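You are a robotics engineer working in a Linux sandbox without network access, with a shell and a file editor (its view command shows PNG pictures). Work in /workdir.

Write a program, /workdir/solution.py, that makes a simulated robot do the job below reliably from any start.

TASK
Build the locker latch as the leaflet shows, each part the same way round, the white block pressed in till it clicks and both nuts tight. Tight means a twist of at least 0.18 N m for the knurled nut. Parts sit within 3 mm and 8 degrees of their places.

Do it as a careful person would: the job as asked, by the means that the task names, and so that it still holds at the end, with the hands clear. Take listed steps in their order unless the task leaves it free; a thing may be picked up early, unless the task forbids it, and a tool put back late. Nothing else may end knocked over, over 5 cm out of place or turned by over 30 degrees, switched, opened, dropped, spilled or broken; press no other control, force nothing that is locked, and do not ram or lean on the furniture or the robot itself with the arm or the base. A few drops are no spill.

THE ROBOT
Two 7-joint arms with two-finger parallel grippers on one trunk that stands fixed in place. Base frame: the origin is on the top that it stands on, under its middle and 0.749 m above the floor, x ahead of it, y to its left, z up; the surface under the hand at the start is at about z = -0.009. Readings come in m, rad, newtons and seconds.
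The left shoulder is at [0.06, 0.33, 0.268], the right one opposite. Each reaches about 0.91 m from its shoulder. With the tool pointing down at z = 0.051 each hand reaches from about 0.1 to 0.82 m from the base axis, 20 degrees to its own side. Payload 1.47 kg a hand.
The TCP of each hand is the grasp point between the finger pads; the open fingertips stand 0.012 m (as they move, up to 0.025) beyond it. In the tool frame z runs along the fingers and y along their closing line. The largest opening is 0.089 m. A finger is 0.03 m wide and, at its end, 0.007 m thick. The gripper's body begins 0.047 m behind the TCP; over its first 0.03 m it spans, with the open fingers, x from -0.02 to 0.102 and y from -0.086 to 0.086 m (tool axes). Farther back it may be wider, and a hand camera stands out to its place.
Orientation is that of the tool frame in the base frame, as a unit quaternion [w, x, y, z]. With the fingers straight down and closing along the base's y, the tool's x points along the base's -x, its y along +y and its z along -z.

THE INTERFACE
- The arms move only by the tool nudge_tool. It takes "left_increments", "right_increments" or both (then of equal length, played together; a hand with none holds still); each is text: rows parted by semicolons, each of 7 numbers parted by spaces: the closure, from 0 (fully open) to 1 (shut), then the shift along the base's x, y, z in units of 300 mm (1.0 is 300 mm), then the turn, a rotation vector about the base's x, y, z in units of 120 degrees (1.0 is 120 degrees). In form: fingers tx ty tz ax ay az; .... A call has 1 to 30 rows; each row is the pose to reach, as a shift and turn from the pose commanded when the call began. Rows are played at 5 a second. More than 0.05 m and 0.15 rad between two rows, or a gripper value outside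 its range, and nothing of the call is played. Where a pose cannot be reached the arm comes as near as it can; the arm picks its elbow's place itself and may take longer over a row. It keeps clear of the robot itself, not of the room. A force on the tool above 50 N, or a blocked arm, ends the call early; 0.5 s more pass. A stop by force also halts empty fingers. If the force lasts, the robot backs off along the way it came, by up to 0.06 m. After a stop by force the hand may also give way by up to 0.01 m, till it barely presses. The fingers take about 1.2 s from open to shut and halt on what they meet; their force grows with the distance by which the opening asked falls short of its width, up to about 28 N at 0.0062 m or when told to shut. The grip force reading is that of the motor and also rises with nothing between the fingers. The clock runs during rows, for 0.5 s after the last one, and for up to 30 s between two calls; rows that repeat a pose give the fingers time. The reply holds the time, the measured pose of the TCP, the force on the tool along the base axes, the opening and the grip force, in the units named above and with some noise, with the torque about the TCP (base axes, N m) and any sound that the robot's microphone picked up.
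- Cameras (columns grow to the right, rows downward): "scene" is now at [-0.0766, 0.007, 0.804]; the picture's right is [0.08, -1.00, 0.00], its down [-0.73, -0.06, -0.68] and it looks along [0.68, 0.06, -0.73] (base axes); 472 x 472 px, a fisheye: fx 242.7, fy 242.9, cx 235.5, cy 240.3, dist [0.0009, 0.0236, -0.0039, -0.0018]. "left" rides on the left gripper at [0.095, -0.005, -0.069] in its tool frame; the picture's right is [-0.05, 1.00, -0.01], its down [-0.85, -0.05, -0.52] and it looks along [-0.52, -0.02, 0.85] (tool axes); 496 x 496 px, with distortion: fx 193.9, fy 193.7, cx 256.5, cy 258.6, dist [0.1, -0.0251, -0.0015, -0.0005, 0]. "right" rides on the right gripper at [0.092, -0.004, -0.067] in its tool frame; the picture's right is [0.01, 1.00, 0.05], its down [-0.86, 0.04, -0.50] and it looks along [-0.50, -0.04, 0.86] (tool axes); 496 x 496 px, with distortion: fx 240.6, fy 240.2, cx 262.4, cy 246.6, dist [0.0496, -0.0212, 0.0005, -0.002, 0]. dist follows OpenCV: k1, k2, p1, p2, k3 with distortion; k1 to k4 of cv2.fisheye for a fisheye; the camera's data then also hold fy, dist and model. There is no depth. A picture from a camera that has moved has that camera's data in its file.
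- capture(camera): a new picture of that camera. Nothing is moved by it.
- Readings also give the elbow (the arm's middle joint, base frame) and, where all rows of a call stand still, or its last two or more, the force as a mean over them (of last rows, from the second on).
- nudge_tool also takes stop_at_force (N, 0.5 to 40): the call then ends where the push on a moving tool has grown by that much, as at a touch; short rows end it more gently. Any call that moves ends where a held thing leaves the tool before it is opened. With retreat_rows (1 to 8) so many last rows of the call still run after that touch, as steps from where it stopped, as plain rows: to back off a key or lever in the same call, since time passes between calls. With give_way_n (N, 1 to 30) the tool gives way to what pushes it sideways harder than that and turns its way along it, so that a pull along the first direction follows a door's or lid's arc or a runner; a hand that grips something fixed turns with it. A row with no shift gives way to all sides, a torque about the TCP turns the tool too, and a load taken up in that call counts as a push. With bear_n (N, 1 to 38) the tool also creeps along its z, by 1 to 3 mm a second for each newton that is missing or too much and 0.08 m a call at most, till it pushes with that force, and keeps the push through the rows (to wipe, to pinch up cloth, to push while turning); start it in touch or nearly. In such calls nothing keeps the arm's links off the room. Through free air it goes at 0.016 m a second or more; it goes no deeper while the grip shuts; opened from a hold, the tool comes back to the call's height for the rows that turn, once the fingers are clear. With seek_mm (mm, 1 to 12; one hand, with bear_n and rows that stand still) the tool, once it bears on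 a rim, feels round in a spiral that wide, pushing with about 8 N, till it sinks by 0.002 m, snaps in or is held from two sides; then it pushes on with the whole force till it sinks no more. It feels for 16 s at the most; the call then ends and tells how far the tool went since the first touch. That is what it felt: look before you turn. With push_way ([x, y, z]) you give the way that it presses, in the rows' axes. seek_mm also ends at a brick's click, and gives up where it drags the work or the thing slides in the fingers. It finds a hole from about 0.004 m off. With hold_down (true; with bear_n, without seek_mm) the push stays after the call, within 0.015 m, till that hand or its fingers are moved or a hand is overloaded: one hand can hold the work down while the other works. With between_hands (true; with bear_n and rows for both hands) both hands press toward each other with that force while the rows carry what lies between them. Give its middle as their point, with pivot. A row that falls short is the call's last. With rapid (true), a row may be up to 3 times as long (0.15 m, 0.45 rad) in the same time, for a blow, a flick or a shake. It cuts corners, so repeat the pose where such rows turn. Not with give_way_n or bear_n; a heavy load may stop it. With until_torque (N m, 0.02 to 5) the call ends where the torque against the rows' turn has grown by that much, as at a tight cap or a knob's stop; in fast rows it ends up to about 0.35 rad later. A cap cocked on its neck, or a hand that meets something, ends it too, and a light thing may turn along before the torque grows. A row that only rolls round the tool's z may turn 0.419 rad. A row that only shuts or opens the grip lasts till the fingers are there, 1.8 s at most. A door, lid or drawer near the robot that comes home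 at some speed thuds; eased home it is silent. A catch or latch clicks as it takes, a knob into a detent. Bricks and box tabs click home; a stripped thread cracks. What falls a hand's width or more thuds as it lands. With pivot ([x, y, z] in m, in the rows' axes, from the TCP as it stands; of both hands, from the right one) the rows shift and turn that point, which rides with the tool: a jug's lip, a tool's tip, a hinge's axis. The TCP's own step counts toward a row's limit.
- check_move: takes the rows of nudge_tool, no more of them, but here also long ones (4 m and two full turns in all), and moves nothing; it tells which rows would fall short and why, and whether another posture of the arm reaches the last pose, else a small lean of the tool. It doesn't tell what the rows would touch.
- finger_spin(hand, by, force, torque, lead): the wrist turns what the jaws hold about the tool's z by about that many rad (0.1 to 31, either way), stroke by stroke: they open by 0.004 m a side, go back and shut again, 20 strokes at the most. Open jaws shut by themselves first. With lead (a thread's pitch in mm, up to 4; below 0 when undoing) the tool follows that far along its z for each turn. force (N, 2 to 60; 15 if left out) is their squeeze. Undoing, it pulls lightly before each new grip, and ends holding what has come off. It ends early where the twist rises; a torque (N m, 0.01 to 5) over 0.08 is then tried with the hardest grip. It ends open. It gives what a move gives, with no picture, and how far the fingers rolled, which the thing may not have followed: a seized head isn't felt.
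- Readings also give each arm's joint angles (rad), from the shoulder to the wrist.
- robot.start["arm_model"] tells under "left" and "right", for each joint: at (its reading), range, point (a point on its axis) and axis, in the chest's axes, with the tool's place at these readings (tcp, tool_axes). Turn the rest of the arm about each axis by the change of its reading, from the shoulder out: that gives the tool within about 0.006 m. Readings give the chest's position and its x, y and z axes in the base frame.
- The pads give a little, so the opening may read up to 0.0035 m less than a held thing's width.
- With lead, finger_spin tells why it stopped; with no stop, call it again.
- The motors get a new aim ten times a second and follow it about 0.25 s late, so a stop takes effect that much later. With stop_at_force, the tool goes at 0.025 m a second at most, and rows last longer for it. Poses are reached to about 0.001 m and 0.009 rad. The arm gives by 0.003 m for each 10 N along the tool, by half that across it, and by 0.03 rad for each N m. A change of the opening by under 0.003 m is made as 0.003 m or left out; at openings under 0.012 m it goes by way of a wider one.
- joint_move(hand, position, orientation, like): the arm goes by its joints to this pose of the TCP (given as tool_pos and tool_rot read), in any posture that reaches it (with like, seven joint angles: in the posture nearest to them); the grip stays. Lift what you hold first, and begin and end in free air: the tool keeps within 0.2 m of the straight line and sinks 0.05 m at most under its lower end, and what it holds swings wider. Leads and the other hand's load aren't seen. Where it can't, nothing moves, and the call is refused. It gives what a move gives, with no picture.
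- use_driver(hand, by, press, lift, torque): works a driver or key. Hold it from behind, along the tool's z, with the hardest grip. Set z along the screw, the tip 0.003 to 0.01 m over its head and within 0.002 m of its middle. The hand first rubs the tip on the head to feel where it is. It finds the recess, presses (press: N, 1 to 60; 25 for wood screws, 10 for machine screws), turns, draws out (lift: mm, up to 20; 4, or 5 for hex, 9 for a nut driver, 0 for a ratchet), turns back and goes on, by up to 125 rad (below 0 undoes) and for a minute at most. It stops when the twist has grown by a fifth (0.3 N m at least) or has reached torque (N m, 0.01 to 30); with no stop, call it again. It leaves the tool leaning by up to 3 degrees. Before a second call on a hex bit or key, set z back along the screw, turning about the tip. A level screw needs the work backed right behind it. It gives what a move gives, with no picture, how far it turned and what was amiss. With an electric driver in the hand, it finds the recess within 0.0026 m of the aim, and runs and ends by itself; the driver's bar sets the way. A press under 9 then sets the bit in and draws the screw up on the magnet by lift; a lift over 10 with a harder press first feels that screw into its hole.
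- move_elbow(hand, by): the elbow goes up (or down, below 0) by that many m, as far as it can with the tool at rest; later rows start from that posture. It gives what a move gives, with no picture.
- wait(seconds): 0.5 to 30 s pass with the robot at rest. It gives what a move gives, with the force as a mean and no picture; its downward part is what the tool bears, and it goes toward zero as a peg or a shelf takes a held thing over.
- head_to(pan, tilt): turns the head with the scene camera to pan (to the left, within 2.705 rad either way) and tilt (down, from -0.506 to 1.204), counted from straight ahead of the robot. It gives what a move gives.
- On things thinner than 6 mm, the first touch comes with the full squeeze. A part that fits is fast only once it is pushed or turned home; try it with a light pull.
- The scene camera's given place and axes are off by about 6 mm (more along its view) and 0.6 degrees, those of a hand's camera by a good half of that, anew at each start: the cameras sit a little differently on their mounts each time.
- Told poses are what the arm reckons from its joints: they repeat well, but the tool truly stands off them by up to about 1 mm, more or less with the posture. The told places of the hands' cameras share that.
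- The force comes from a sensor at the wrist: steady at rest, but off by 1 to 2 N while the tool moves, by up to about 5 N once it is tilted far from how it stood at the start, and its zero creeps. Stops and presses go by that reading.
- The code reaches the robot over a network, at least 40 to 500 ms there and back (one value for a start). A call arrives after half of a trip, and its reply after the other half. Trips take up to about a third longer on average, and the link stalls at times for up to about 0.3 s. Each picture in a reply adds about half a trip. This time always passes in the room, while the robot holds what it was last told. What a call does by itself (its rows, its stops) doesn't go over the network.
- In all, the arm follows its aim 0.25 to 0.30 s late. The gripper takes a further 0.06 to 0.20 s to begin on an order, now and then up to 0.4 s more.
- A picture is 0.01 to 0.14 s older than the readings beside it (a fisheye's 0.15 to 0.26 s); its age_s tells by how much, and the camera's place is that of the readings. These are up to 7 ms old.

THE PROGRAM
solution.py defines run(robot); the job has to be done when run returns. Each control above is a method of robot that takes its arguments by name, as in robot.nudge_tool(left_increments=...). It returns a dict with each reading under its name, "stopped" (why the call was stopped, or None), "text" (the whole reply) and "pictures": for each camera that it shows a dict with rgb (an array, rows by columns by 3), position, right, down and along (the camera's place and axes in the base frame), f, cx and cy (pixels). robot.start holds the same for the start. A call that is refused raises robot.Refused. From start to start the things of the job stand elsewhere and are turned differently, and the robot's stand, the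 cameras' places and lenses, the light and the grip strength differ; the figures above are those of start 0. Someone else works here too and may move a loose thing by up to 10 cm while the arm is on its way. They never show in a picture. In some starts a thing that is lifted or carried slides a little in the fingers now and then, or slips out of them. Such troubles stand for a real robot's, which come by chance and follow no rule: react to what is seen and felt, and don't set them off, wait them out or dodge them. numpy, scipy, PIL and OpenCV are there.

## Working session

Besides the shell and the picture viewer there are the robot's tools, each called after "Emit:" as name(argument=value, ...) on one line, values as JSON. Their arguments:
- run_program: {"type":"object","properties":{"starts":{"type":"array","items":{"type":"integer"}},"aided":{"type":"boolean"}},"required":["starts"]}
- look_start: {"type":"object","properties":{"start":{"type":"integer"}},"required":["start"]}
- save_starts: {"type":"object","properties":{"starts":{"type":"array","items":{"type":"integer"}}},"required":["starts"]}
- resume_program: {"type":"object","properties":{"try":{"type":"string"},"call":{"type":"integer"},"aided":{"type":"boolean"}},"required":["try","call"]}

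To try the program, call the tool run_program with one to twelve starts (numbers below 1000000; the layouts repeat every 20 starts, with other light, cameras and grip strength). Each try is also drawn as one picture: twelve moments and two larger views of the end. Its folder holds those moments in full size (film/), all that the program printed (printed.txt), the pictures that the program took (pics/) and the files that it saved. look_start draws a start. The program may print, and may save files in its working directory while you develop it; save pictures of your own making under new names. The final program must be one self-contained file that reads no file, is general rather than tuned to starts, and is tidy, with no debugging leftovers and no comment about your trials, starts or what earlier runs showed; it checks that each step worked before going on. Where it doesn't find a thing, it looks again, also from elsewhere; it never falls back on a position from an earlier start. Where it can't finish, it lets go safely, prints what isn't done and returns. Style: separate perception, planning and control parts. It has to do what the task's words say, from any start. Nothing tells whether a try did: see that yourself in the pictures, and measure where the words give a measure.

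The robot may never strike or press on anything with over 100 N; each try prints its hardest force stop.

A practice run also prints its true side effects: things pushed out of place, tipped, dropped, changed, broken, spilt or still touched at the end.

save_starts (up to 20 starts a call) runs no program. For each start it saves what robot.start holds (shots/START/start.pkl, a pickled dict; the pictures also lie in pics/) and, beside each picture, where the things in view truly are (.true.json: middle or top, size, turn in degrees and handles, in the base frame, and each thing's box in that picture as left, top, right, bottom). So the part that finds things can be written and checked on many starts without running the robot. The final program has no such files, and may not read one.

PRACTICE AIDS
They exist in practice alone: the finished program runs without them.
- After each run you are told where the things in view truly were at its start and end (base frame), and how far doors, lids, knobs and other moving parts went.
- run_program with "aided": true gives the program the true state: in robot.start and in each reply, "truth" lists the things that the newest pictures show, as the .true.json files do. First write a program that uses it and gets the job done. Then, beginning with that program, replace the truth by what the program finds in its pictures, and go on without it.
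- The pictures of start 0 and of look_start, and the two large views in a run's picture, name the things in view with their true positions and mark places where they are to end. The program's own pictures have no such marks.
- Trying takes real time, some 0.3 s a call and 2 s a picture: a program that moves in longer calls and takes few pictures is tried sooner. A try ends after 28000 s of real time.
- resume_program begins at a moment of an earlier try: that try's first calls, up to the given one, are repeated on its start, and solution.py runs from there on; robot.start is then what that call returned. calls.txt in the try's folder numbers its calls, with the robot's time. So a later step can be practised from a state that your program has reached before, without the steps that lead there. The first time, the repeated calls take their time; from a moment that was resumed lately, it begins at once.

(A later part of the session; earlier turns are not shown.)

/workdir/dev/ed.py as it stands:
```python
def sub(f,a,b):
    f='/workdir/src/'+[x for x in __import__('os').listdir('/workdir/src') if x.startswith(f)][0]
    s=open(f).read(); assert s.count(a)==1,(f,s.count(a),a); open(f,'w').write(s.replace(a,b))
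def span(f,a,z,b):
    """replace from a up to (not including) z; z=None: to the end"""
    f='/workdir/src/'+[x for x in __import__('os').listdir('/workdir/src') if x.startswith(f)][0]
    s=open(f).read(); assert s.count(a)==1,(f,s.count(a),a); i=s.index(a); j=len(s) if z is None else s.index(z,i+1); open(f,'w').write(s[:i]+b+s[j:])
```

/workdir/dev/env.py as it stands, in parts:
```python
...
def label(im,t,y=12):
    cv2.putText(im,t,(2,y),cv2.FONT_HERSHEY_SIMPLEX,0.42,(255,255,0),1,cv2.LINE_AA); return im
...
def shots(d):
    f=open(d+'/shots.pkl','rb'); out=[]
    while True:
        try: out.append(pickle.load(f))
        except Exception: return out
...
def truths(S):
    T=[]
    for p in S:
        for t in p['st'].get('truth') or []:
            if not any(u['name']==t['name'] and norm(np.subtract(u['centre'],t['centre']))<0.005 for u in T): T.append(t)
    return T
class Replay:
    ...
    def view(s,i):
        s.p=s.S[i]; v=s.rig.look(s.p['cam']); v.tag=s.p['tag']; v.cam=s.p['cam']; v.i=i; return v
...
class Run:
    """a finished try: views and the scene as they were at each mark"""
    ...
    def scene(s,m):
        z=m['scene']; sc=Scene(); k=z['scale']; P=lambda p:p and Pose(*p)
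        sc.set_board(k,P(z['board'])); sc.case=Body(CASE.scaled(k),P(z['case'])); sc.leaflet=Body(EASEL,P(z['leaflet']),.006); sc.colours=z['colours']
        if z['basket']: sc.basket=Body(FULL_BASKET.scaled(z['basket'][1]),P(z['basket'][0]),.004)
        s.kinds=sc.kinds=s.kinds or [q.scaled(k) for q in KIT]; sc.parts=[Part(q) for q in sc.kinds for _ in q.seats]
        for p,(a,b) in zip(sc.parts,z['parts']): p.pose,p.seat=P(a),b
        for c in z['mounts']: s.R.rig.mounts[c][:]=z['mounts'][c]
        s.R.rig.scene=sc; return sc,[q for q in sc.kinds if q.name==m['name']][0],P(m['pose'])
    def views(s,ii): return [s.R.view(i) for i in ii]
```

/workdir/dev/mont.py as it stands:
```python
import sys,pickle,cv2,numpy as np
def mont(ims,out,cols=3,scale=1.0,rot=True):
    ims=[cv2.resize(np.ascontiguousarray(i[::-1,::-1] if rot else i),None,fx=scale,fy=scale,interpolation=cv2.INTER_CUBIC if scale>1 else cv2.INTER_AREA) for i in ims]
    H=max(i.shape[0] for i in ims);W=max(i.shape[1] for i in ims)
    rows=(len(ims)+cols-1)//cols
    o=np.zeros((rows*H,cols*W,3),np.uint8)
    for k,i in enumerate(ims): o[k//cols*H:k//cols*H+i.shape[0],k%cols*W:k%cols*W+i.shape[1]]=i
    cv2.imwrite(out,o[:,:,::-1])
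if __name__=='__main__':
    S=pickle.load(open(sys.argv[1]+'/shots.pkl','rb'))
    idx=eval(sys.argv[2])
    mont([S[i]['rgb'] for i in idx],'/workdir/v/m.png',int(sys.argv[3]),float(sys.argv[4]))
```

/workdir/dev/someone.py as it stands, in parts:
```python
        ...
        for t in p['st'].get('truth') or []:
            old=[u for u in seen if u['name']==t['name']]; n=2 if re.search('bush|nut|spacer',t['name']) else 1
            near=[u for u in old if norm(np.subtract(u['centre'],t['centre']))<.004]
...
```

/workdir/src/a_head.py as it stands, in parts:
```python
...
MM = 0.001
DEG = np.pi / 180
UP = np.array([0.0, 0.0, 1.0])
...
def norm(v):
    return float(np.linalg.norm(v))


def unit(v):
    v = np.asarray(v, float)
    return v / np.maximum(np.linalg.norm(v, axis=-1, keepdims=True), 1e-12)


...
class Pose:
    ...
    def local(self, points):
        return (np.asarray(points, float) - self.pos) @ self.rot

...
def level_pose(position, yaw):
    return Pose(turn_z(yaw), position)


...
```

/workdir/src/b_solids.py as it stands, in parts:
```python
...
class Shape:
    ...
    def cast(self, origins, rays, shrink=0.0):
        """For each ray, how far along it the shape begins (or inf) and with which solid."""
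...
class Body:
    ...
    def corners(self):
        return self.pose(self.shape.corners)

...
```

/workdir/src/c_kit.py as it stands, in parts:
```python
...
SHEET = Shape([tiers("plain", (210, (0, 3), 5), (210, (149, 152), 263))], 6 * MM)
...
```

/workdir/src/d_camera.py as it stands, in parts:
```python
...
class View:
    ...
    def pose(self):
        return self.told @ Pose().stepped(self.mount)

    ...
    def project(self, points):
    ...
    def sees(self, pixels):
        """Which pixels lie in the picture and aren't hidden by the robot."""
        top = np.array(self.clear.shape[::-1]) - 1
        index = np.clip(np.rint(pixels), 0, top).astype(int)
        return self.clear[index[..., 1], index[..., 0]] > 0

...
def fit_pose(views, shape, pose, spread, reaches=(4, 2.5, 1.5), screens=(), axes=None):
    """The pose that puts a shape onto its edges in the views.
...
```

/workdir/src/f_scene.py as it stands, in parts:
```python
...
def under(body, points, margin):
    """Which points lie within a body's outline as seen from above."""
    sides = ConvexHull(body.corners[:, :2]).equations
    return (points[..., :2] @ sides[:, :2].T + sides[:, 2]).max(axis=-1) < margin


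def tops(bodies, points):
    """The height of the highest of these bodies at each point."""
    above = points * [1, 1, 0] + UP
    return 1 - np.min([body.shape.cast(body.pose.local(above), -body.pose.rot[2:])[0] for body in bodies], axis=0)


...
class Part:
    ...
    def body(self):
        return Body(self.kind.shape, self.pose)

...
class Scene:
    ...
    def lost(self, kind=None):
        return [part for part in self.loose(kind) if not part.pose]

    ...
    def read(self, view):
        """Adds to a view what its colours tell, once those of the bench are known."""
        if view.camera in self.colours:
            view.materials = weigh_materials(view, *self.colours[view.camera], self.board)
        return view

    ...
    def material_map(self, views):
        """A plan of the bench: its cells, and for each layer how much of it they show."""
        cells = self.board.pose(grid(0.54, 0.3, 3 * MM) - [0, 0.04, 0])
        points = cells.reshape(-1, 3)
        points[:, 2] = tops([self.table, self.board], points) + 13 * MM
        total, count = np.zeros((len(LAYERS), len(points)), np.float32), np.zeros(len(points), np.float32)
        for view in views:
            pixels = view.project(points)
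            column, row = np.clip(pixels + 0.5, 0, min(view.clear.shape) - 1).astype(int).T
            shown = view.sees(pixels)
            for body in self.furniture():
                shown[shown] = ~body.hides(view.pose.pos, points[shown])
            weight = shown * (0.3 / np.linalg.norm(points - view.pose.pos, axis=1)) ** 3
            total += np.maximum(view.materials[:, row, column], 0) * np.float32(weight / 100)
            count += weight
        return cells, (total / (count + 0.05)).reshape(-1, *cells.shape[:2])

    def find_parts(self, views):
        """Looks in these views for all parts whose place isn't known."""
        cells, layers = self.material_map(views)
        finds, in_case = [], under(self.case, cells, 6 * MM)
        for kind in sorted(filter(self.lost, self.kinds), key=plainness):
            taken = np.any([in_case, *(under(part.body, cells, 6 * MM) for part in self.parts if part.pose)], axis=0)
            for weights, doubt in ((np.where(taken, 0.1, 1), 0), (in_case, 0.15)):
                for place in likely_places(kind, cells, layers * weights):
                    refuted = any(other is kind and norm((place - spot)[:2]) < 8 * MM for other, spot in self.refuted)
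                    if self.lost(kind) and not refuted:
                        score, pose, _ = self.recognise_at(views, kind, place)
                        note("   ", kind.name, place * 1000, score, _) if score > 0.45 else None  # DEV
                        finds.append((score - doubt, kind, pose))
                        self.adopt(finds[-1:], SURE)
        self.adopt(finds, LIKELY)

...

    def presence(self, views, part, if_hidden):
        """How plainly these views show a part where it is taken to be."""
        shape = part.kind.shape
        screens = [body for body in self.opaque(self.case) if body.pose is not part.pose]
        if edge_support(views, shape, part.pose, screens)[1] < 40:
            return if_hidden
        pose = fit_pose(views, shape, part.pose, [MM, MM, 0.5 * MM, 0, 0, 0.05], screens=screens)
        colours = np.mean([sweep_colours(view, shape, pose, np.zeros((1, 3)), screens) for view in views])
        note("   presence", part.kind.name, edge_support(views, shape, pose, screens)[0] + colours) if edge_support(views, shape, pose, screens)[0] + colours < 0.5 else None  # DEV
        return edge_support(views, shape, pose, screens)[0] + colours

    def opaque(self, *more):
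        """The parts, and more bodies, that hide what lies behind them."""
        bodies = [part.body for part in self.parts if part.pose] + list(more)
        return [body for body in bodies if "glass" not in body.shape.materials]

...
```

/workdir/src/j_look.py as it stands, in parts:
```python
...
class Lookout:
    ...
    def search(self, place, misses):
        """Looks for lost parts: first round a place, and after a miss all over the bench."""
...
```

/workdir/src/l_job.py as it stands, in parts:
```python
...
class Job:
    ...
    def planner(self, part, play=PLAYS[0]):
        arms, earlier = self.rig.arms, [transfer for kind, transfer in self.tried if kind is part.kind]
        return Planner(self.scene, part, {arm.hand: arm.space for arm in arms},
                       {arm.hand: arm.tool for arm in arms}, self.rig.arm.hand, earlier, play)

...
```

```bash
cd /workdir && export OMP_NUM_THREADS=1 OPENBLAS_NUM_THREADS=1; sed -n 60,175p src/b_solids.py; cat dev/t_find.py; grep -c slipped runs/0{15,16,17,18,19,20,21,22,23}_*/log.txt | grep -v ':0'
```

```text
def rod(material, radius, span, at=(0, 0, 0), axis=2):
    return lathe(material, [(radius, h) for h in span], at, axis)


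class Shape:
    """A union of solids, with sample points along its edges."""

    def __init__(self, solids, spacing=1.2 * MM):
        self.solids, self.spacing = solids, spacing
        self.materials = np.array([s.material for s in solids])
        self.corners = np.vstack([s.corners for s in solids])
        self.planes = np.vstack([s.planes for s in solids]).astype(np.float32)
        self.first_plane = np.cumsum([0] + [len(s.planes) for s in solids[:-1]])
        low, high = self.corners.min(axis=0), self.corners.max(axis=0)
        self.middle, self.size = (low + high) / 2, high - low
        self.radius = np.linalg.norm(self.corners - self.middle, axis=1).max()
        samples = np.vstack([self._edge_samples(i) for i in range(len(solids))])
        self.points, self.tangents, self.side_a, self.side_b = np.split(samples[:, :12], 4, axis=1)
        self.lengths, self.owner = samples[:, 12], samples[:, 13].astype(int)
        self.sharp = (self.side_a * self.side_b).sum(axis=1) < np.cos(25 * DEG)
        touching = np.array([s.depth(self.points) > -0.15 * MM for s in solids])
        unlike = self.materials[:, None] != self.materials[self.owner]
        self.border = (touching & unlike).any(axis=0)

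    def _edge_samples(self, index):
        solid, rows = self.solids[index], []
        for a, b, side_a, side_b in solid.edges():
            count = max(1, round(norm(b - a) / self.spacing))
            shared = np.r_[unit(b - a), side_a, side_b, norm(b - a) / count, index]
            places = a + np.outer((np.arange(count) + 0.5) / count, b - a)
            rows.append(np.c_[places, np.tile(shared, (count, 1))])
        rows = np.vstack(rows)
        for other in self.solids:
            if other is not solid:
                slack = -0.01 * MM if other.material == solid.material else 0.01 * MM
                rows = rows[other.depth(rows[:, :3]) < slack]
        return rows

    def scaled(self, scale):
        return Shape([Solid(s.material, s.corners * scale / MM) for s in self.solids], self.spacing)

    def cast(self, origins, rays, shrink=0.0):
        """For each ray, how far along it the shape begins (or inf) and with which solid."""
        normals = self.planes[:, :3].T
        rate = rays.astype(np.float32) @ normals
        rate[rate == 0] = 1e-12
        reach = -(origins @ normals + self.planes[:, 3] + shrink).astype(np.float32) / rate
        entering = rate < 0
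        enter = np.maximum.reduceat(np.where(entering, reach, -np.inf), self.first_plane, axis=1)
        leave = np.minimum.reduceat(np.where(entering, np.inf, reach), self.first_plane, axis=1)
        enter[(enter > leave) | (leave < 0)] = np.inf
        return enter.min(axis=1), enter.argmin(axis=1)

    def visible_edges(self, eye):
        """The edge samples that show from this point, and which of them are mere creases."""
        rays = self.points - eye
        front_a = (rays * self.side_a).sum(axis=1) < 0
        front_b = (rays * self.side_b).sum(axis=1) < 0
        shown = np.flatnonzero((front_a != front_b) | (front_a & self.sharp))
        shown = shown[self.cast(eye, rays[shown], 0.02 * MM)[0] > 1]
        return shown, (front_a & front_b & ~self.border)[shown]

    def distances(self, points, limit):
        """How far points lie outside, at least; no more than the limit."""
        result = np.full(len(points), float(limit))
        near = (np.abs(points - self.middle) < self.size / 2 + limit).all(axis=1)
        if near.any():
            beyond = self.planes[:, :3] @ points[near].T.astype(np.float32) + self.planes[:, 3:]
            nearest = np.maximum.reduceat(beyond, self.first_plane).min(axis=0)
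            result[near] = np.minimum(nearest, limit)
        return result


@dataclass(eq=False)
class Body:
    """A shape at a place. The hands keep the margin away from it."""
    shape: Shape
    pose: Pose
    margin: float = 0.0

    @property
    def middle(self):
        return self.pose(self.shape.middle)

    @property
    def corners(self):
        return self.pose(self.shape.corners)

    def hulls(self):
        """For each solid, points that span it."""
        return [self.pose(np.vstack([solid.corners, self.shape.points[self.shape.owner == i]]))
                for i, solid in enumerate(self.shape.solids)]

    def distances(self, points, limit):
        return self.shape.distances(self.pose.local(points), limit + self.margin) - self.margin

    def gap(self, other, limit):
        """The room between two bodies beyond their margins; no more than the limit."""
        reach = limit + self.margin + other.margin
        for a, b in ((self, other), (other, self)):
            outside = np.abs(a.pose.local(b.middle) - a.shape.middle) - a.shape.size / 2
            if norm(np.maximum(outside, 0)) > b.shape.radius + reach:
                return limit
        return min(a.shape.distances((a.pose.inv() @ b.pose)(b.shape.points), reach).min()
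                   for a, b in ((self, other), (other, self))) - reach + limit

    def hides(self, eye, points):
        """Which points it covers when seen from the eye."""
        start = self.pose.local(eye)
        rays = self.pose.local(points) - start
        aside = np.linalg.norm(np.cross(unit(rays), self.shape.middle - start), axis=1)
        hidden = aside < self.shape.radius + MM
        if hidden.any():
            hidden[hidden] = self.shape.cast(start, rays[hidden], -0.7 * MM)[0] < 1
        return hidden
exec(open('/workdir/dev/env.py').read())
cv2.setNumThreads(1)
LOG=[]
def note(*a): LOG.append(a)
ims=[]
for n in map(int,sys.argv[2:]):
    V,k,C,T=calibrated(n); B,P=true_parts(n,k); TT={u['name']:u for u in T}; LOG.clear()
    sc=Scene(); sc.locate(C); sc.find_leaflet(V[:1],(.2,.06),6*MM,.03); sc.measure(V,k,C); sc.find_leaflet(V[1:],(.02,.02),4*MM,.006)
    for v in V: sc.read(v)
    t=time.time(); sc.find_basket(V); b=TT['returns basket']; t1=time.time(); sc.find_parts(V[1:])
    print(n,'basket err',(B.rot.T@(sc.basket.pose.pos-b['centre'])*1000)[:2],round(sc.basket.pose.yaw/DEG-b['yaw'],1),round((sc.basket.shape.size[0]-b['size'][0])*500,1),[round(float(a[-1]),2) for a in LOG if a[0]=='basket'],'times %.1f %.1f'%(t1-t,time.time()-t1))
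    for q in KIT:
        sco=[round(float(a[3]),2) for a in LOG if len(a)==5 and isinstance(a[1],str) and a[1]==q.name]; r=[]
        for q2,p,tl in P:
            if q2.name!=q.name: continue
            c=[(norm(p(q2.shape.middle)-x.body.middle),x) for x in sc.parts if x.kind.name==q.name and x.pose]
            if not c: r.append('MISSING'); continue
            d,x=min(c,key=lambda a:a[0]); a=q2.turn_between(p,x.pose)/DEG if q.turns<5 else angle_between(p.rot[:,2],x.pose.rot[:,2])/DEG
            if q.name in('spacer','knurled nut'): a=min(a,180-a)
            if d>2.5*MM or a>4 or 5<tl<85:
                r.append('err %.1f %.0f tilt %d/%d'%(d*1000,a,angle_between(x.pose.rot[:,2],UP)/DEG,tl))
                for v in sc.open_views(V[1:],x.body.middle,0.02,2): ims.append(label(around(v,x.body,200,1.6,pad=1.6),f'{n} {q.name}'))
        lead=[round(float(a[4]),2) for a in LOG if len(a)==5 and isinstance(a[1],str) and a[1]==q.name and a[3]>.55]
        if r or min(lead+[1])<0.05 or (sorted(sco)[::-1]+[0,0])[len(q.seats)-1]<1.0 or (sorted(sco)[::-1]+[0,0,0])[len(q.seats)]>0.55: print('    ',q.name,[(i,x) for i,x in enumerate(sco) if x>.4],lead,r)
    for a in LOG:
        if len(a)==5 and isinstance(a[1],str) and a[3]>0.7 and min(norm((p(q2.shape.middle)*1000-a[2])[:2]) for q2,p,_ in P)>25:
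            q=[x.kind for x in sc.parts if x.kind.name==a[1]][0]; s_,p,_=sc.recognise_at(V[1:],q,a[2]/1000); b=Body(q.shape,p)
            for v in sc.open_views(V[1:],b.middle,0.02,1): ims.append(label(around(v,b,200,1.6,pad=2.6),f'FALSE {n} {q.name[:6]} {s_:.2f}'))
if ims: mont(ims,f'/workdir/v/{sys.argv[1]}.png',8,1,False)
runs/016_start2/log.txt:2
runs/019_start2/log.txt:2
runs/020_start0/log.txt:2
runs/020_start3/log.txt:1
runs/020_start7/log.txt:2
runs/020_start8/log.txt:2
runs/023_start327/log.txt:1
```

```bash
cd /workdir && export OMP_NUM_THREADS=1 OPENBLAS_NUM_THREADS=1; python3 - <<'E'
exec(open('/workdir/dev/ed.py').read())
sub('f_','''        points[:, 2] = tops([self.table, self.board], points) + 13 * MM
''','''        floors = self.table, self.board, *(part.body for part in self.parts if part.pose)
        levels = [np.where(under(body, points, 0), body.corners[:, 2].max(), -1) for body in floors]
        points[:, 2] = np.max(levels, axis=0) + 13 * MM
''')
sub('f_','''        """Looks in these views for all parts whose place isn't known."""
        cells, layers = self.material_map(views)
        finds, in_case = [], under(self.case, cells, 6 * MM)
        for kind in sorted(filter(self.lost, self.kinds), key=plainness):
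            taken = np.any([in_case, *(under(part.body, cells, 6 * MM) for part in self.parts if part.pose)], axis=0)
            for weights, doubt in ((np.where(taken, 0.1, 1), 0), (in_case, 0.15)):
''','''        """Looks in these views for all lost parts: on open ground, then in the case and on other parts."""
        (cells, layers), finds = self.material_map(views), []
        for kind in sorted(filter(self.lost, self.kinds), key=plainness):
            taken = np.any([under(body, cells, 6 * MM) for body in self.opaque(self.case)], axis=0)
            for weights, doubt in ((np.where(taken, 0.1, 1), 0), (taken, 0.15)):
''')
E
cat > dev/t_lost.py <<'E'
"""t_lost.py run:start call first-shot count: search offline from the scene at the last mark before call"""
exec(open('/workdir/dev/env.py').read())
A=sys.argv[1:]
for d,c,a,n in zip(*[A[i::4] for i in range(4)]):
    r=Run(d); m=[m for m in r.M if m['call']<=int(c)][-1]; sc,k,_=r.scene(m); V=r.views(range(int(a),int(a)+int(n))); lost=sc.lost()
    t=time.time(); sc.find_parts(V); print(d,[v.tag for v in V][:4],'%.1fs'%(time.time()-t))
    for p in lost:
        print('  ->',p.kind.name,p.pose and p.body.middle*1000,p.pose and p.pose.rot[2],[np.round(np.array(u['centre'])*1000) for u in truths(r.S[int(a):int(a)+int(n)]) if u['name']==p.kind.name])
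E
grep -A8 -E 'slipped' runs/020_start{0,3,7,8}/log.txt | grep -E 'slipped|inspect' | sed -E 's/runs.020_start//; s/.log.txt//' | cut -c1-110; python3 dev/t_lost.py 23:327 740 146 3 23:327 740 152 28
```

```text
0:[397 c219 s50 r437] SETBACK terminal block it slipped out of the fingers
0-[422 c240 s56 r460] inspect terminal block [391.2   37.07   8.12] 1.513 0.2837
0:[1050 c495 s99 r1341] SETBACK brass bush it slipped out of the fingers
0-[1082 c510 s102 r1376] inspect brass bush [204.24 284.38  -0.45] 1.651 0.7755
3:[1610 c1183 s213 r2722] SETBACK latch cover it slipped out of the fingers
7:[433 c257 s63 r502] SETBACK terminal block it slipped out of the fingers
7-[460 c281 s69 r529] inspect terminal block [315.33 144.3   10.26] 1.529 0.3559
7:[1583 c633 s117 r2283] SETBACK door ejector it slipped out of the fingers
8:[240 c164 s42 r334] SETBACK relay circuit it slipped out of the fingers
8-[256 c185 s48 r355] inspect relay circuit [271.01  79.85  19.45] 1.7 0.4983
8:[1429 c1124 s205 r2728] SETBACK spacer it slipped out of the fingers
8-[1446 c1145 s211 r2747] inspect spacer [ 349.31 -400.82   20.99] 1.515 0.9198
    spacer [ 374.04 -136.55   46.51] 1.1364226966560484 1.1364226966560484
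23:327 ['close', 'close', 'close'] 2.9s
  -> spacer [ 374.75 -140.88   22.96] [ 1.  0. -0.] [array([351.,  67.,  20.]), array([ 375., -141.,   23.])]
23:327 ['survey', 'survey', 'survey', 'survey'] 11.8s
  -> spacer None None [array([351.,  67.,  20.]), array([ 375., -141.,   23.])]
```

```bash
cd /workdir && export OMP_NUM_THREADS=1 OPENBLAS_NUM_THREADS=1; python3 - <<'E'
exec(open('/workdir/dev/ed.py').read())
sub('f_','''        floors = self.table, self.board, *(part.body for part in self.parts if part.pose)
        levels = [np.where(under(body, points, 0), body.corners[:, 2].max(), -1) for body in floors]
        points[:, 2] = np.max(levels, axis=0) + 13 * MM
''','''        floors = self.table, self.board, *(part.body for part in self.parts if part.pose)
        points[:, 2] = tops(floors, points) + 13 * MM
''')
sub('f_','''    above = points * [1, 1, 0] + UP
    return 1 - np.min([body.shape.cast(body.pose.local(above), -body.pose.rot[2:])[0] for body in bodies], axis=0)
''','''    above, depths = points * [1, 1, 0] + UP, np.full((len(bodies), len(points)), np.inf)
    for body, depth in zip(bodies, depths):
        over = under(body, points, 0)
        depth[over] = body.shape.cast(body.pose.local(above[over]), -body.pose.rot[2:])[0]
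    return 1 - depths.min(axis=0)
''')
E
python3 dev/t_lost.py 23:327 740 146 3 23:327 740 152 28  20:0 219 50 3 20:7 257 63 3 20:8 164 42 3 20:8 1124 205 3 20:3 1183 213 3 20:7 633 117 3
```

```text
    spacer [ 371.21 -139.71   29.65] 1.1140049435681783 1.1140049435681783
23:327 ['close', 'close', 'close'] 1.6s
  -> spacer [ 374.84 -140.84   23.09] [1. 0. 0.] [array([351.,  67.,  20.]), array([ 375., -141.,   23.])]
    spacer [ 362.05 -137.23   29.7 ] 1.2907105781263366 1.2907105781263366
23:327 ['survey', 'survey', 'survey', 'survey'] 3.0s
  -> spacer [ 374.19 -141.14   22.13] [ 1. -0. -0.] [array([351.,  67.,  20.]), array([ 375., -141.,   23.])]
    terminal block [393.36  36.44  14.72] 1.44612640952748 0.2635617513775772
20:0 ['close', 'close', 'close'] 0.9s
  -> terminal block [391.2   37.07   8.13] [-0.  1. -0.] [array([392.,  37.,   8.])]
    terminal block [313.01 142.82  17.42] 1.4886037438644744 0.2773437762494153
20:7 ['close', 'close', 'close'] 0.7s
  -> terminal block [315.33 144.3   10.26] [-0.  1. -0.] [array([315., 145.,  11.])]
    relay circuit [271.12  74.98  22.4 ] 1.8207175975538779 0.6459053375087429
20:8 ['close', 'close', 'close'] 0.9s
  -> relay circuit [271.01  79.85  19.45] [ 0. -0.  1.] [array([271.,  79.,  17.])]
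    spacer [ 350.28 -399.22   22.4 ] 1.4586121514163386 0.7814050177535073
20:8 ['close', 'close', 'close'] 0.4s
  -> spacer [ 349.31 -400.81   21.  ] [-0. -0.  1.] [array([ 350., -401.,   19.]), array([354., -54.,  23.])]
    latch cover [ 375.87 -218.62   14.77] 1.2706718117013671 0.8330753750846335
20:3 ['close', 'close', 'close'] 3.2s
  -> latch cover [ 379.18 -217.11   20.4 ] [-0.  0.  1.] [array([ 379., -217.,   21.])]Traceback (most recent call last):
  File "/workdir/dev/t_lost.py", line 5, in <module>
    r=Run(d); m=[m for m in r.M if m['call']<=int(c)][-1]; sc,k,_=r.scene(m); V=r.views(range(int(a),int(a)+int(n))); lost=sc.lost()
                                                                                ~~~~~~~^^^^^^^^^^^^^^^^^^^^^^^^^^^^^
  File "<string>", line 96, in views
  File "<string>", line 70, in view
IndexError: list index out of range
```

```bash
cd /workdir && cat > dev/marg.py <<'E'
"""marg.py RUN: marginal values and odd events in the logs of a run"""
import sys,glob,re,numpy as np
num=lambda s:[float(x) for x in re.findall(r'-?\d+\.?\d*(?:e-?\d+)?',s)]
for f in sorted(sum((glob.glob('/workdir/runs/%03d_*/log.txt'%int(a)) for a in sys.argv[1:]),[])):
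    out=[]; L=open(f).read().splitlines(); free=0
    for l in L:
        m=re.match(r'\[(\d+) c(\d+) s(\d+) r(\d+)\]\s+(.*)',l)
        if not m: continue
        c,t=m[2],re.sub(r'\s+',' ',m[5]); v=num(t); w=t.split()[0]; bad=False
        if w=='inspect': bad=v[3]<0.85 or v[4]<0.08
        elif w=='check': bad=v[0]<0.6 or v[0]-v[1]<0.02 or np.hypot(v[3],v[4])>1.5 or abs(v[8])>90 and not re.search('bush|nut|spacer',t)
        elif w=='hover': bad=v[0]<0.6 or np.hypot(v[1],v[2])>2.5
        elif w=='case' and 'views' not in t: bad=v[6]<0.45 or np.hypot(v[0],v[1])>2.5
        elif w=='transfer': bad=v[0]>5; free+='free' in t
        elif w=='closed': bad=not -3<v[0]-v[1]<1
        elif w=='leaflet': bad=v[-1]<0.6
        elif w in('SETBACK','GONE','CASE','FAILURE','presence','sought','rock','refused','miss','no','way','out','Traceback'): bad=True
        elif w=='>' : bad=bool(re.search('thud|crack|limit|blocked|left the tool',t))
        if bad: out.append(f'  c{c} '+re.sub(r'(latch|door|brass|knurled) | (block|circuit)','',t)[:120])
    print(f.split('/')[3],L[-1][:28],'free',free); print('\n'.join(out[:int(__import__('os').environ.get('N',14))])) if out else 0
E
python3 dev/marg.py 23
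```

```text
023_start320 [1770 c863 s162 r2763] check free 2
  c177 sought [ -0.79 0.63 0.94 -42.72 -3.98 -1.68] [ 6.4 -10.1 -0.6]
  c317 sought [ 0.29 -1.12 1.59 10.79 2.61 4.04] [-5.2 4.3 2.3]
  c367 check solenoid 1.421 1.415 0.7905 [ 0.56 -0.03 0.35 -22.59 -62.75 3.45]
  c404 sought [-0.28 0.06 -0.29 1.84 7.7 -3.56] [-0.2 -0.7 0.5]
  c484 sought [ -0.81 0.76 9.22 11.24 -11.21 -3.82] [ 0.9 -2.9 1.2]
  c512 rock [310. 124.5 51. ] [-1.5 1.9 22. ]
  c532 rock [310.7 124.9 47.7] [-3.6 3.9 23.3]
  c541 > nudge_tool {} {'stopped': 'stopped in row 2 (left hand): the held thing left the tool; the commanded pose is now the m
  c605 sought [ -1.26 -0.33 7.65 -82.4 -1.4 0.23] [ 0. -0.4 1.2]
  c635 rock [290.7 163.1 48.1] [-4.3 0.3 27.6]
  c642 > nudge_tool {} {'stopped': 'stopped in row 2 (left hand): the held thing left the tool; the commanded pose is now the m
023_start321 [1720 c888 s167 r2871] check free 3
  c355 sought [ -1.6 0.65 1.03 -22.09 10.71 2.74] [ 3.7 -0.3 1.1]
  c513 sought [ -0.2 -0.11 8.91 -3.79 -0.55 -46.92] [-1.2 -2.8 2.1]
  c552 > nudge_tool {} {'stopped': 'stopped in row 2 (left hand): the held thing left the tool; the commanded pose is now the m
  c635 rock [309. 144.3 51.4] [-1.7 1.5 24.5]
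  c653 > nudge_tool {} {'stopped': 'stopped in row 10 (left hand): the held thing left the tool; the commanded pose is now the 
  c653 rock [311.8 143.9 49.8] [-0.5 0.6 3.9]
  c663 > nudge_tool {} {'stopped': 'stopped in row 2 (left hand): the held thing left the tool; the commanded pose is now the m
  c681 > nudge_tool {} {'stopped': 'stopped in row 2 (left hand): the held thing left the tool; the commanded pose is now the m
023_start323 [1825 c899 s164 r2917] check free 2
  c343 sought [ -0.56 0.47 -0.64 -19.5 -21.39 19.53] [ 0.4 -2.4 2.8]
  c424 sought [ 0.66 -2.17 1.64 29.83 0.63 3.78] [-0.3 -0.3 1.1]
  c466 sought [ 0.18 2.23 7.72 -3.85 -5.35 -48.46] [6.7 0.5 0. ]
  c478 presence bush 0.3163
  c498 rock [337.5 7.6 50.3] [-5.2 3.1 24.4]
  c527 rock [336.7 8.1 47.6] [-4.9 3.3 27. ]
  c535 > nudge_tool {} {'stopped': 'stopped in row 2 (left hand): the held thing left the tool; the commanded pose is now the m
  c631 > nudge_tool {} {'stopped': 'stopped in row 2 (left hand): the held thing left the tool; the commanded pose is now the m
023_start324 [1501 c869 s164 r2679] check free 2
  c162 sought [ -2.3 0.22 0.59 -13.5 -12.58 19.35] [ 0.4 -0.9 0.3]
  c443 sought [-0.84 -1.12 9.67 13.81 -5.17 35.45] [7.3 6.5 1.5]
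  c455 check pawl 1.428 0.4292 0.886 [ -0.95 -0.16 9.64 -5.08 -3.97 -101.29]
  c477 rock [334.5 -24.6 53.7] [-0.6 1.6 26.7]
  c485 > nudge_tool {} {'stopped': 'stopped in row 2 (left hand): the held thing left the tool; the commanded pose is now the m
  c501 rock [334.1 -24.4 50.5] [-4.1 3. 22.9]
  c610 > nudge_tool {} {'stopped': 'stopped in row 2 (left hand): the held thing left the tool; the commanded pose is now the m
023_start325 [2058 c1029 s203 r2968] chec free 3
  c116 leaflet [504.93 60.7 -7.52] -104.4 0.4974
  c201 transfer terminal free right 7.434 31.79 20.79 [ 0. 23.41 25.8 ] [-0.42 -0. -0.91] [ 0.91 0. -0.42]
  c330 inspect ejector [442.38 104.69 14.36] 1.446 0.04793
  c397 sought [ -0.83 -0.5 1.17 -20.95 -7.37 -0.82] [-2.7 -8.9 2. ]
  c409 check solenoid 1.502 1.488 0.8 [ -0.09 0.49 0.29 -9.1 -53.16 4.24]
  c460 inspect bush [305.98 486.19 15.91] -0.5781 0
  c535 sought [ 0.17 -0.56 9.23 46. -41.99 15.96] [-0.4 0.2 0.2]
  c562 rock [311.3 114.7 56.4] [-0.6 0.6 22. ]
  c573 > nudge_tool {} {'stopped': 'stopped in row 2 (left hand): the held thing left the tool; the commanded pose is now the m
  c587 rock [312.2 115.5 52.1] [-3.3 2. 27.3]
  c593 > nudge_tool {} {'stopped': 'stopped in row 2 (left hand): the held thing left the tool; the commanded pose is now the m
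  c606 rock [312.4 114.7 50.6] [-2. 1.1 24.4]
  c680 rock [290.8 153.5 52.5] [-1.5 0.4 21.6]
  c691 > nudge_tool {} {'stopped': 'stopped in row 2 (left hand): the held thing left the tool; the commanded pose is now the m
023_start326 [1477 c816 s162 r2259] check free 2
  c106 leaflet [541.67 34.72 -7.52] -105.5 0.4268
  c337 sought [ -1.09 0.6 1.52 -16.33 -8.49 -15.31] [ 2.4 -3.3 2.4]
  c498 > nudge_tool {} {'stopped': 'stopped in row 2 (left hand): the held thing left the tool; the commanded pose is now the m
  c535 sought [ 1.03 0.68 11.25 -27.14 8.84 7.3 ] [-0.6 -0.8 0.5]
  c563 rock [320.8 113.3 60.3] [-1.3 0.7 21.8]
  c577 > nudge_tool {} {'stopped': 'stopped in row 2 (left hand): the held thing left the tool; the commanded pose is now the m
023_start327 [2111 c1112 s239 r3111] chec free 3
  c174 sought [ -0.16 0.28 0.23 -20.77 -28.05 -4.3 ] [ 1.8 -0.1 2.3]
  c192 inspect terminal [335.08 144.84 11.26] 1.446 0.07022
  c372 sought [ 0.35 -0.71 2.44 16.14 1.08 24.61] [-0.1 0.5 1.3]
  c403 transfer bush seat left 7.229 22.41 11.41 [-4.44 0. 35.34] [ 0.17 0. -0.98] [ 0.17 0. -0.98]
  c421 refused joint_move it found no way there; nothing moved
  c423 refused joint_move it found no way there; nothing moved
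  c425 refused joint_move it found no way there; nothing moved
  c429 SETBACK bush the left arm has no clear way there
  c624 sought [-0.92 1.08 9.46 -6.76 0.42 61.63] [-1.5 -2.2 0.5]
  c740 > nudge_tool {} {'stopped': 'stopped in row 5 (right hand): the held thing left the tool; the commanded pose is now the 
  c740 SETBACK spacer it slipped out of the fingers
  c767 inspect spacer [ 536.27 -143.69 0.12] 0.05595 0
  c983 inspect spacer [ -8.47 292.24 1.6 ] 0.03239 0
  c983 FAILURE spacer no spacer is to be found 
023_start332 [1756 c884 s176 r2826] check free 2
  c113 inspect sensor [397.21 214.47 11.11] -0.6958 0
  c185 sought [ -0.96 0.75 1.73 -1.1 -15.72 9.11] [ 8.9 -3.7 0.9]
  c310 inspect ejector [183.32 260.83 11.68] 1.316 0.0706
  c520 sought [ 1.52 1.29 9.61 55.65 -3.04 -29.6 ] [-0.3 -0.8 1. ]
  c549 rock [321. -1.9 53.2] [-1.4 -2.1 23.8]
  c555 > nudge_tool {} {'stopped': 'stopped in row 2 (right hand): the held thing left the tool; the commanded pose is now the 
  c576 > nudge_tool {} {'stopped': 'stopped in row 2 (right hand): the held thing left the tool; the commanded pose is now the 
  c617 sought [ -1.43 -0.09 8.7 -39.07 -16.18 -28.42] [1.2 0.2 0.8]
  c872 hover 0.475 [ 0.48 1.27 -0.01 0. 0. 0.24]
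023_start333 [1908 c852 s168 r2990] check free 2
  c325 inspect solenoid [411.06 275.98 12.14] -0.005878 0
  c367 sought [ -1.07 0.06 1.62 -17.59 -0.26 5.57] [2.3 0.9 1.9]
  c516 > nudge_tool {} {'stopped': 'stopped in row 2 (left hand): the held thing left the tool; the commanded pose is now the m
  c569 sought [ 0.12 0.55 10.55 -34.8 10.8 0.45] [ 0.3 -0.8 0.8]
  c608 > nudge_tool {} {'stopped': 'stopped in row 2 (left hand): the held thing left the tool; the commanded pose is now the m
```

```bash
cd /workdir && export OMP_NUM_THREADS=1 OPENBLAS_NUM_THREADS=1; cat > dev/leaf.py <<'E'
"""leaf.py run:start ...: the leaflet, rectified from the best hand views"""
exec(open('/workdir/dev/env.py').read())
ims=[]
for d in sys.argv[1:]:
    r=Run(d); sc,_,_=r.scene(r.M[0]); P=sc.leaflet.pose
    u,w=np.meshgrid(np.linspace(-210,210,620),np.linspace(1,0,440)); pts=P(np.stack([u,149*w,5+258*w],-1)*MM)
    tot=np.zeros((440,620,3)); cnt=np.zeros((440,620))+1e-30; n=P.rot@unit([0,-258,149])
    for i,p in enumerate(r.S):
        if p['cam']=='scene' or np.dot(p['along'],unit(pts[220,310]-p['position']))<0.55: continue
        v=r.R.view(i); px=v.project(pts); ray=v.pose.pos-pts; D=np.linalg.norm(ray,axis=2)
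        W=v.sees(px)*(np.clip(ray@n/D,0,1)**.5/D*v.focal[0]/200)**12
        tot+=cv2.remap(np.float32(v.rgb),*np.float32(px).transpose(2,0,1),cv2.INTER_CUBIC)*W[...,None]; cnt+=W
    im=tot/cnt[...,None]; ims.append(label(np.uint8(np.clip(im*235/np.percentile(im,95),0,255)),d))
mont(ims,'/workdir/v/a.png',2,1,False)
E
python3 dev/leaf.py 23:320 23:326 23:327 22:309 23:332 22:315
```

```text
(no output)
```

View /workdir/v/a.png

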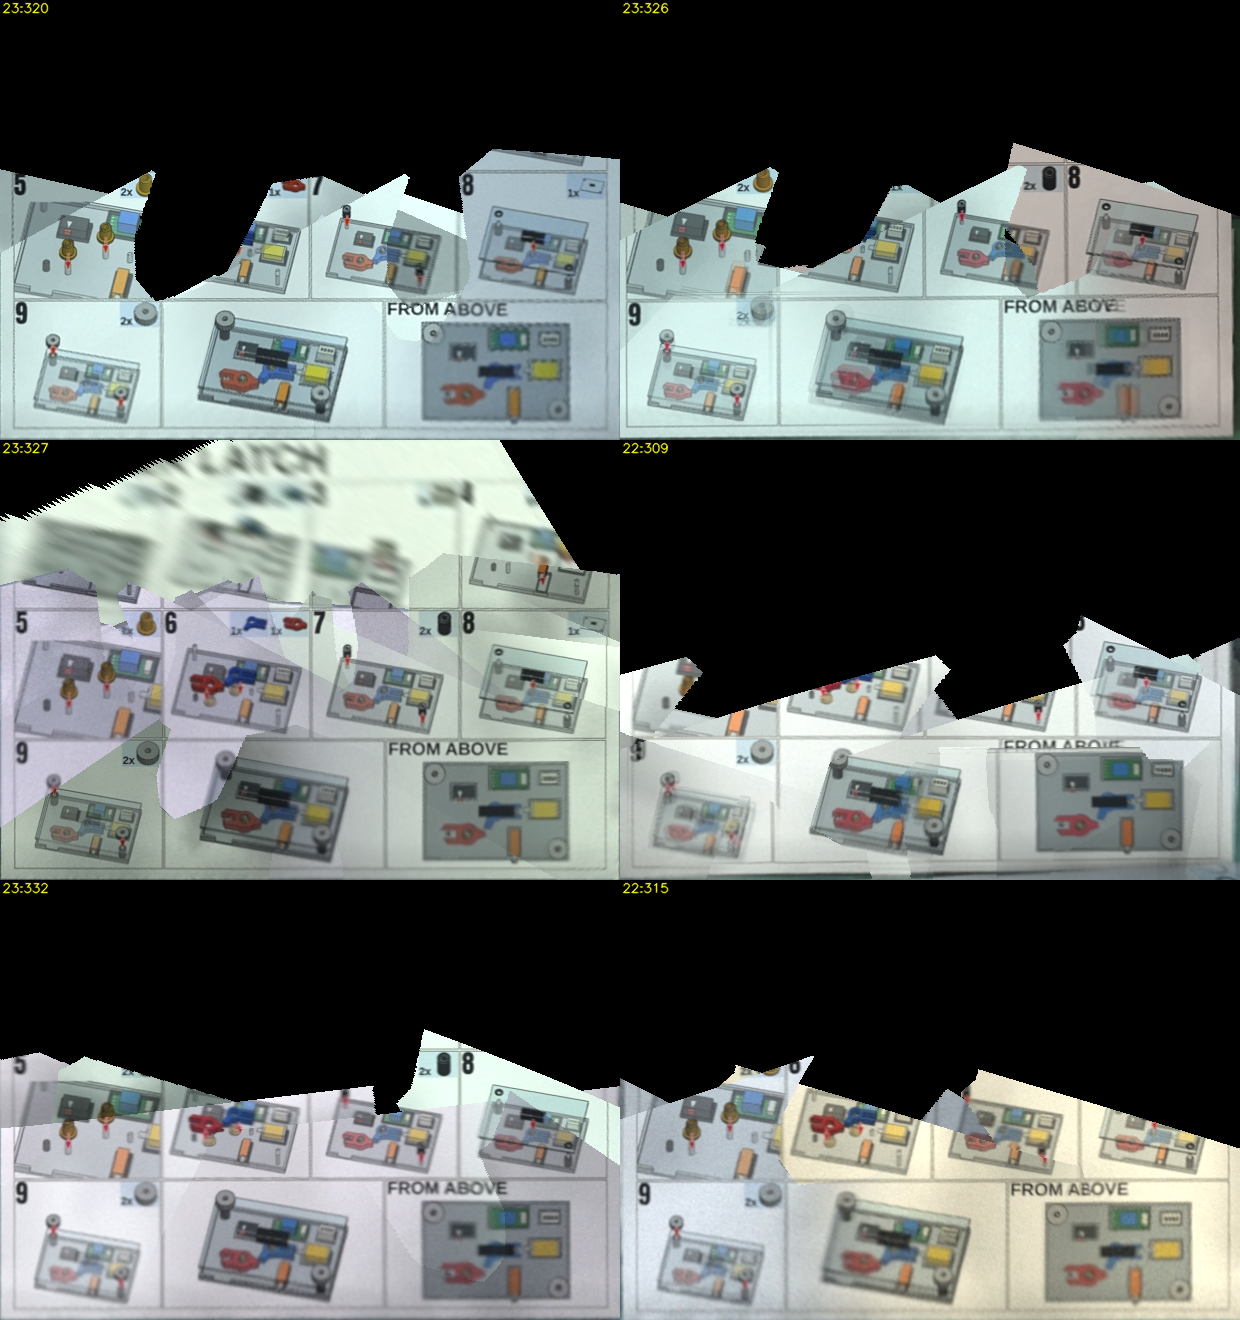

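```bash
cd /workdir && export OMP_NUM_THREADS=1 OPENBLAS_NUM_THREADS=1; cat > dev/leaf2.py <<'E'
"""leaf2.py run:start ...: the leaflet's top row from the head camera"""
exec(open('/workdir/dev/env.py').read())
import re
ims=[]
for d in sys.argv[1:]:
    D=glob.glob('/workdir/runs/%03d_start%s'%(int(d.split(':')[0]),d.split(':')[1]))[0]; S=shots(D); R=Replay(S)
    l=[l for l in open(D+'/log.txt') if ' leaflet ' in l][0].split('leaflet')[1]; x=[float(a) for a in re.findall(r'-?\d+\.?\d*',l)]
    V=[R.view(i) for i,p in enumerate(S) if p['cam']=='scene']; P=fit_pose(V,SHEET,level_pose(np.array(x[:3])*MM,x[3]*DEG),[.006,.006,0,0,0,.02])
    u,w=np.meshgrid(np.linspace(-210,210,620),np.linspace(1,.3,300)); pts=P(np.stack([u,149*w,5+258*w],-1)*MM)
    im=np.mean([cv2.remap(np.float32(v.rgb),*np.float32(v.project(pts)).transpose(2,0,1),cv2.INTER_CUBIC) for v in V[-1:]],axis=0)
    g=im.mean(2,keepdims=True); wb=np.percentile(im,80,axis=(0,1)); im=im/wb*220; g=im.mean(2,keepdims=True); im=g+(im-g)*2
    ims.append(label(np.uint8(np.clip(im,0,255)),d))
mont(ims,'/workdir/v/a.png',2,1,False)
E
ls runs/022_start319; python3 dev/leaf2.py 23:320 23:326 23:327 22:309 23:332 22:315
```

```text
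log.txt
marks.pkl
printed.txt
shots.pkl
solution.py
```

View /workdir/v/a.png

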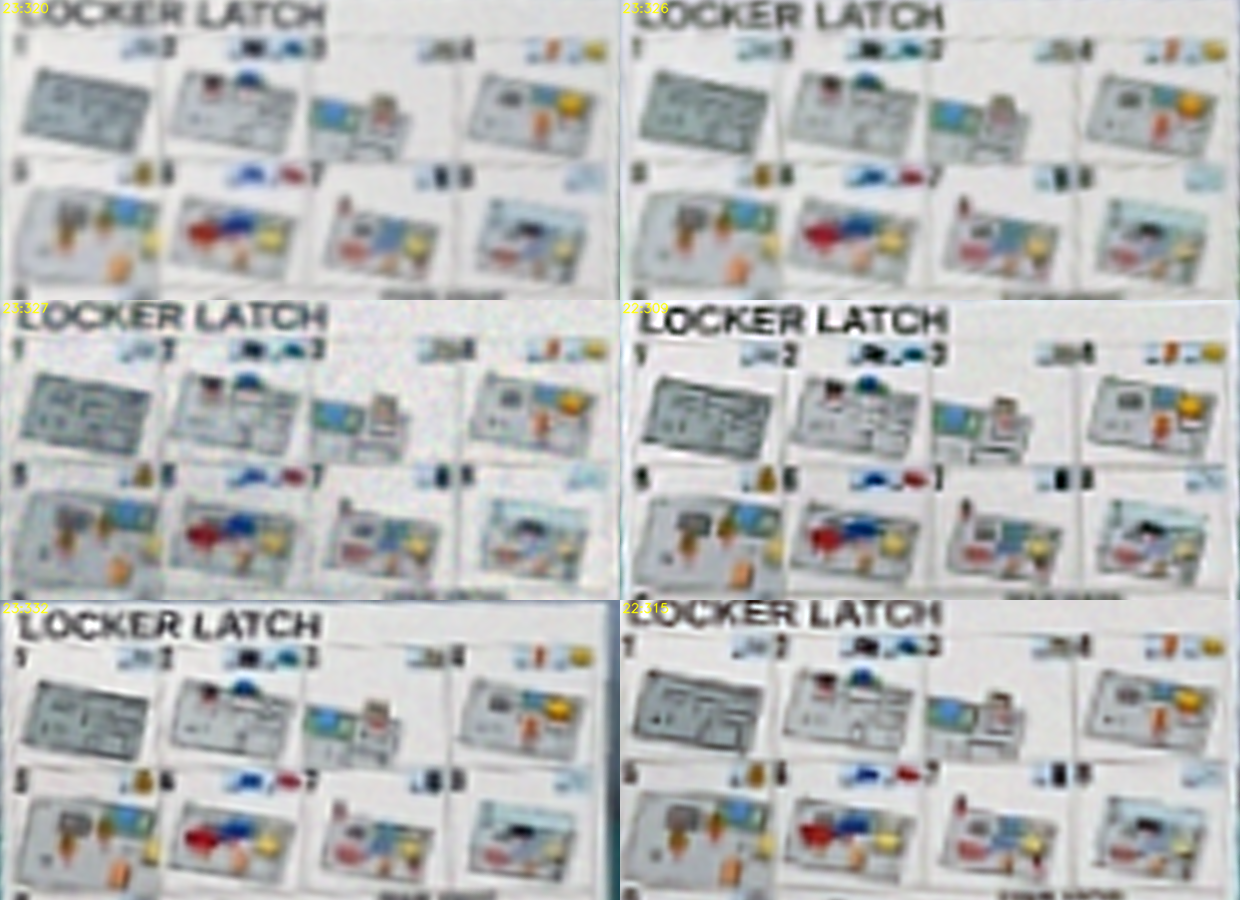

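```bash
cd /workdir && ls -la runs/023_start320 | head -20; for f in runs/023_start320/*.json runs/023_start320/*.txt; do case $f in *log.txt|*calls.txt) ;; *) echo "== $f"; head -c 1500 $f;; esac; done; cat dev/t_truth.py | head -30; cat dev/devhead.py; df -h . | tail -1
```

```text
total 119128
drwxr-xr-x  4 agent agent      4096 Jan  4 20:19 .
drwxr-xr-x 70 agent agent      4096 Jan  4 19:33 ..
-rw-r--r--  1 agent agent     19535 Jan  1  1970 calls.txt
drwxr-xr-x  2 agent agent      4096 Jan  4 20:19 film
-rw-r--r--  1 agent agent    929378 Jan  1  1970 film.png
-rw-r--r--  1 agent agent     33347 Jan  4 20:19 log.txt
-rw-r--r--  1 agent agent    303634 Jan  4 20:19 marks.pkl
drwxr-xr-x  2 agent agent     12288 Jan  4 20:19 pics
-rw-r--r--  1 agent agent        11 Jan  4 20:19 printed.txt
-rw-r--r--  1 agent agent 120513315 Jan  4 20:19 shots.pkl
-rw-r--r--  1 agent agent    133235 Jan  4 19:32 solution.py
== runs/023_start320/*.json
== runs/023_start320/printed.txt
undone: []
exec(open('/workdir/dev/env.py').read())
def note(*a): pass
OUT={}
for n in sorted(DATA):
    V,k,C,T=calibrated(n); kit={q.name:q.scaled(k) for q in KIT}; res=[]
    B,s=fit_pose(V[1:],BOARD.scaled(k),C,[.002,.002,.001,0,0,.01])
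    for t in T:
        if t['name'] not in kit: continue
        q=kit[t['name']]; c=np.array(t['centre']); foot=np.r_[c[:2],t['foot_top_z'][0]]
        W=sorted([v for v in V[1:] if v.sees(v.project(c+0.02*BALL)).mean()>0.9],key=lambda v:v.pixel_size(c))[:4]
        if not W: print(n,t['name'],'unseen'); continue
        cands=[q.resting(UP,t['yaw']*DEG,foot)] if t['tilt']<5 else [q.resting(u,y*DEG,foot) for u in q.rests for y in range(0,360,15) if abs(angle_between(u,UP)/DEG-t['tilt'])<50]
        sp=[.002,.002,.001,.02,.02,.1] if t['tilt']<5 or t['tilt']>70 else [.003,.003,.003,.4,.4,.1]
        P,s=max((fit_pose(W,q.shape,p,sp) for p in cands),key=lambda r:r[1])
        res.append((t['name'],P.rot,P.pos,t['tilt']))
        if t['tilt']>4 or s<0.5: print(n,t['name'],t['tilt'],round(s,2),len(W),(P(q.shape.middle)-c)*1000,round(angle_between(P.rot[:,2],UP)/DEG))
    OUT[n]=(B.rot,B.pos,res)
pickle.dump(OUT,open('/workdir/dev/true.pkl','wb'))

import pickle as _pk, time as _time, traceback as _tb
_LOG = open("log.txt", "w"); _SHOTS = open("shots.pkl", "wb"); _ST = {"calls": 0, "shots": 0, "t": 0, "tag": "", "t0": _time.time()}
np.set_printoptions(precision=2, suppress=True, linewidth=200)
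def note(*a):
    print("[%d c%d s%d r%d]" % (_ST["t"], _ST["calls"], _ST["shots"], _time.time() - _ST["t0"]), *[("%.4g" % x if isinstance(x, float) else x) for x in a], file=_LOG); _LOG.flush()
def tag(t): _ST["tag"] = t
def trace(control, arguments, reply):
    _ST["calls"] += 1; _ST["t"] = reply.get("t", _ST["t"])
    known = ("_tool_pos", "_tool_rot", "_force", "_wrist_torque", "_opening", "joint angles", "_elbow", "chest position", "chest axes", "head pan, tilt", "pictures", "truth", "text", "mean force", "tool's z of", "every row is in reach", "taken")
    extra = {k: v for k, v in reply.items() if k != "t" and not k.endswith(known) and v is not None}
    if extra or control not in ("nudge_tool", "capture", "check_move", "wait"):
        note("   >", control, {k: (np.round(v, 2) if isinstance(v, list) else v) for k, v in arguments.items() if "increments" not in k and k not in ("orientation", "like")}, str(extra).replace("the force on the tool changed by as much as was asked; the commanded pose now lies on the row's line, as far along as the tool got", "force")[:420])
def keep(camera, picture, state):
    p = dict(picture); p["cam"] = camera; p["tag"] = _ST["tag"]; p["call"] = _ST["calls"]
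    p["st"] = {k: v for k, v in state.items() if k not in ("pictures", "text")}
    _pk.dump(p, _SHOTS); _SHOTS.flush(); _ST["shots"] += 1
_MARKS = open("marks.pkl", "wb")
def _pp(p): return None if p is None else (p.rot, p.pos)
def mark(scene, what, kind, pose, count, *values):
    name = [k.name for k in scene.kinds if k.shape is kind.shape][0]
    state = dict(scale=scene.board.shape.size[0] / 0.78, board=_pp(scene.board.pose), case=_pp(scene.case.pose), leaflet=_pp(scene.leaflet.pose), colours=scene.colours,
                 basket=scene.basket and (_pp(scene.basket.pose), scene.basket.shape.size[0] / 0.176), parts=[(_pp(p.pose), p.seat) for p in scene.parts], mounts=_ST.get("mounts"))
    _pk.dump(dict(what=what, name=name, pose=_pp(pose), shots=list(range(_ST["shots"] - count, _ST["shots"])), values=values, call=_ST["calls"], scene=state), _MARKS); _MARKS.flush()
/dev/vda        252G  7.0G   75G   9% /head: cannot open 'runs/023_start320/*.json' for reading: No such file or directory
```

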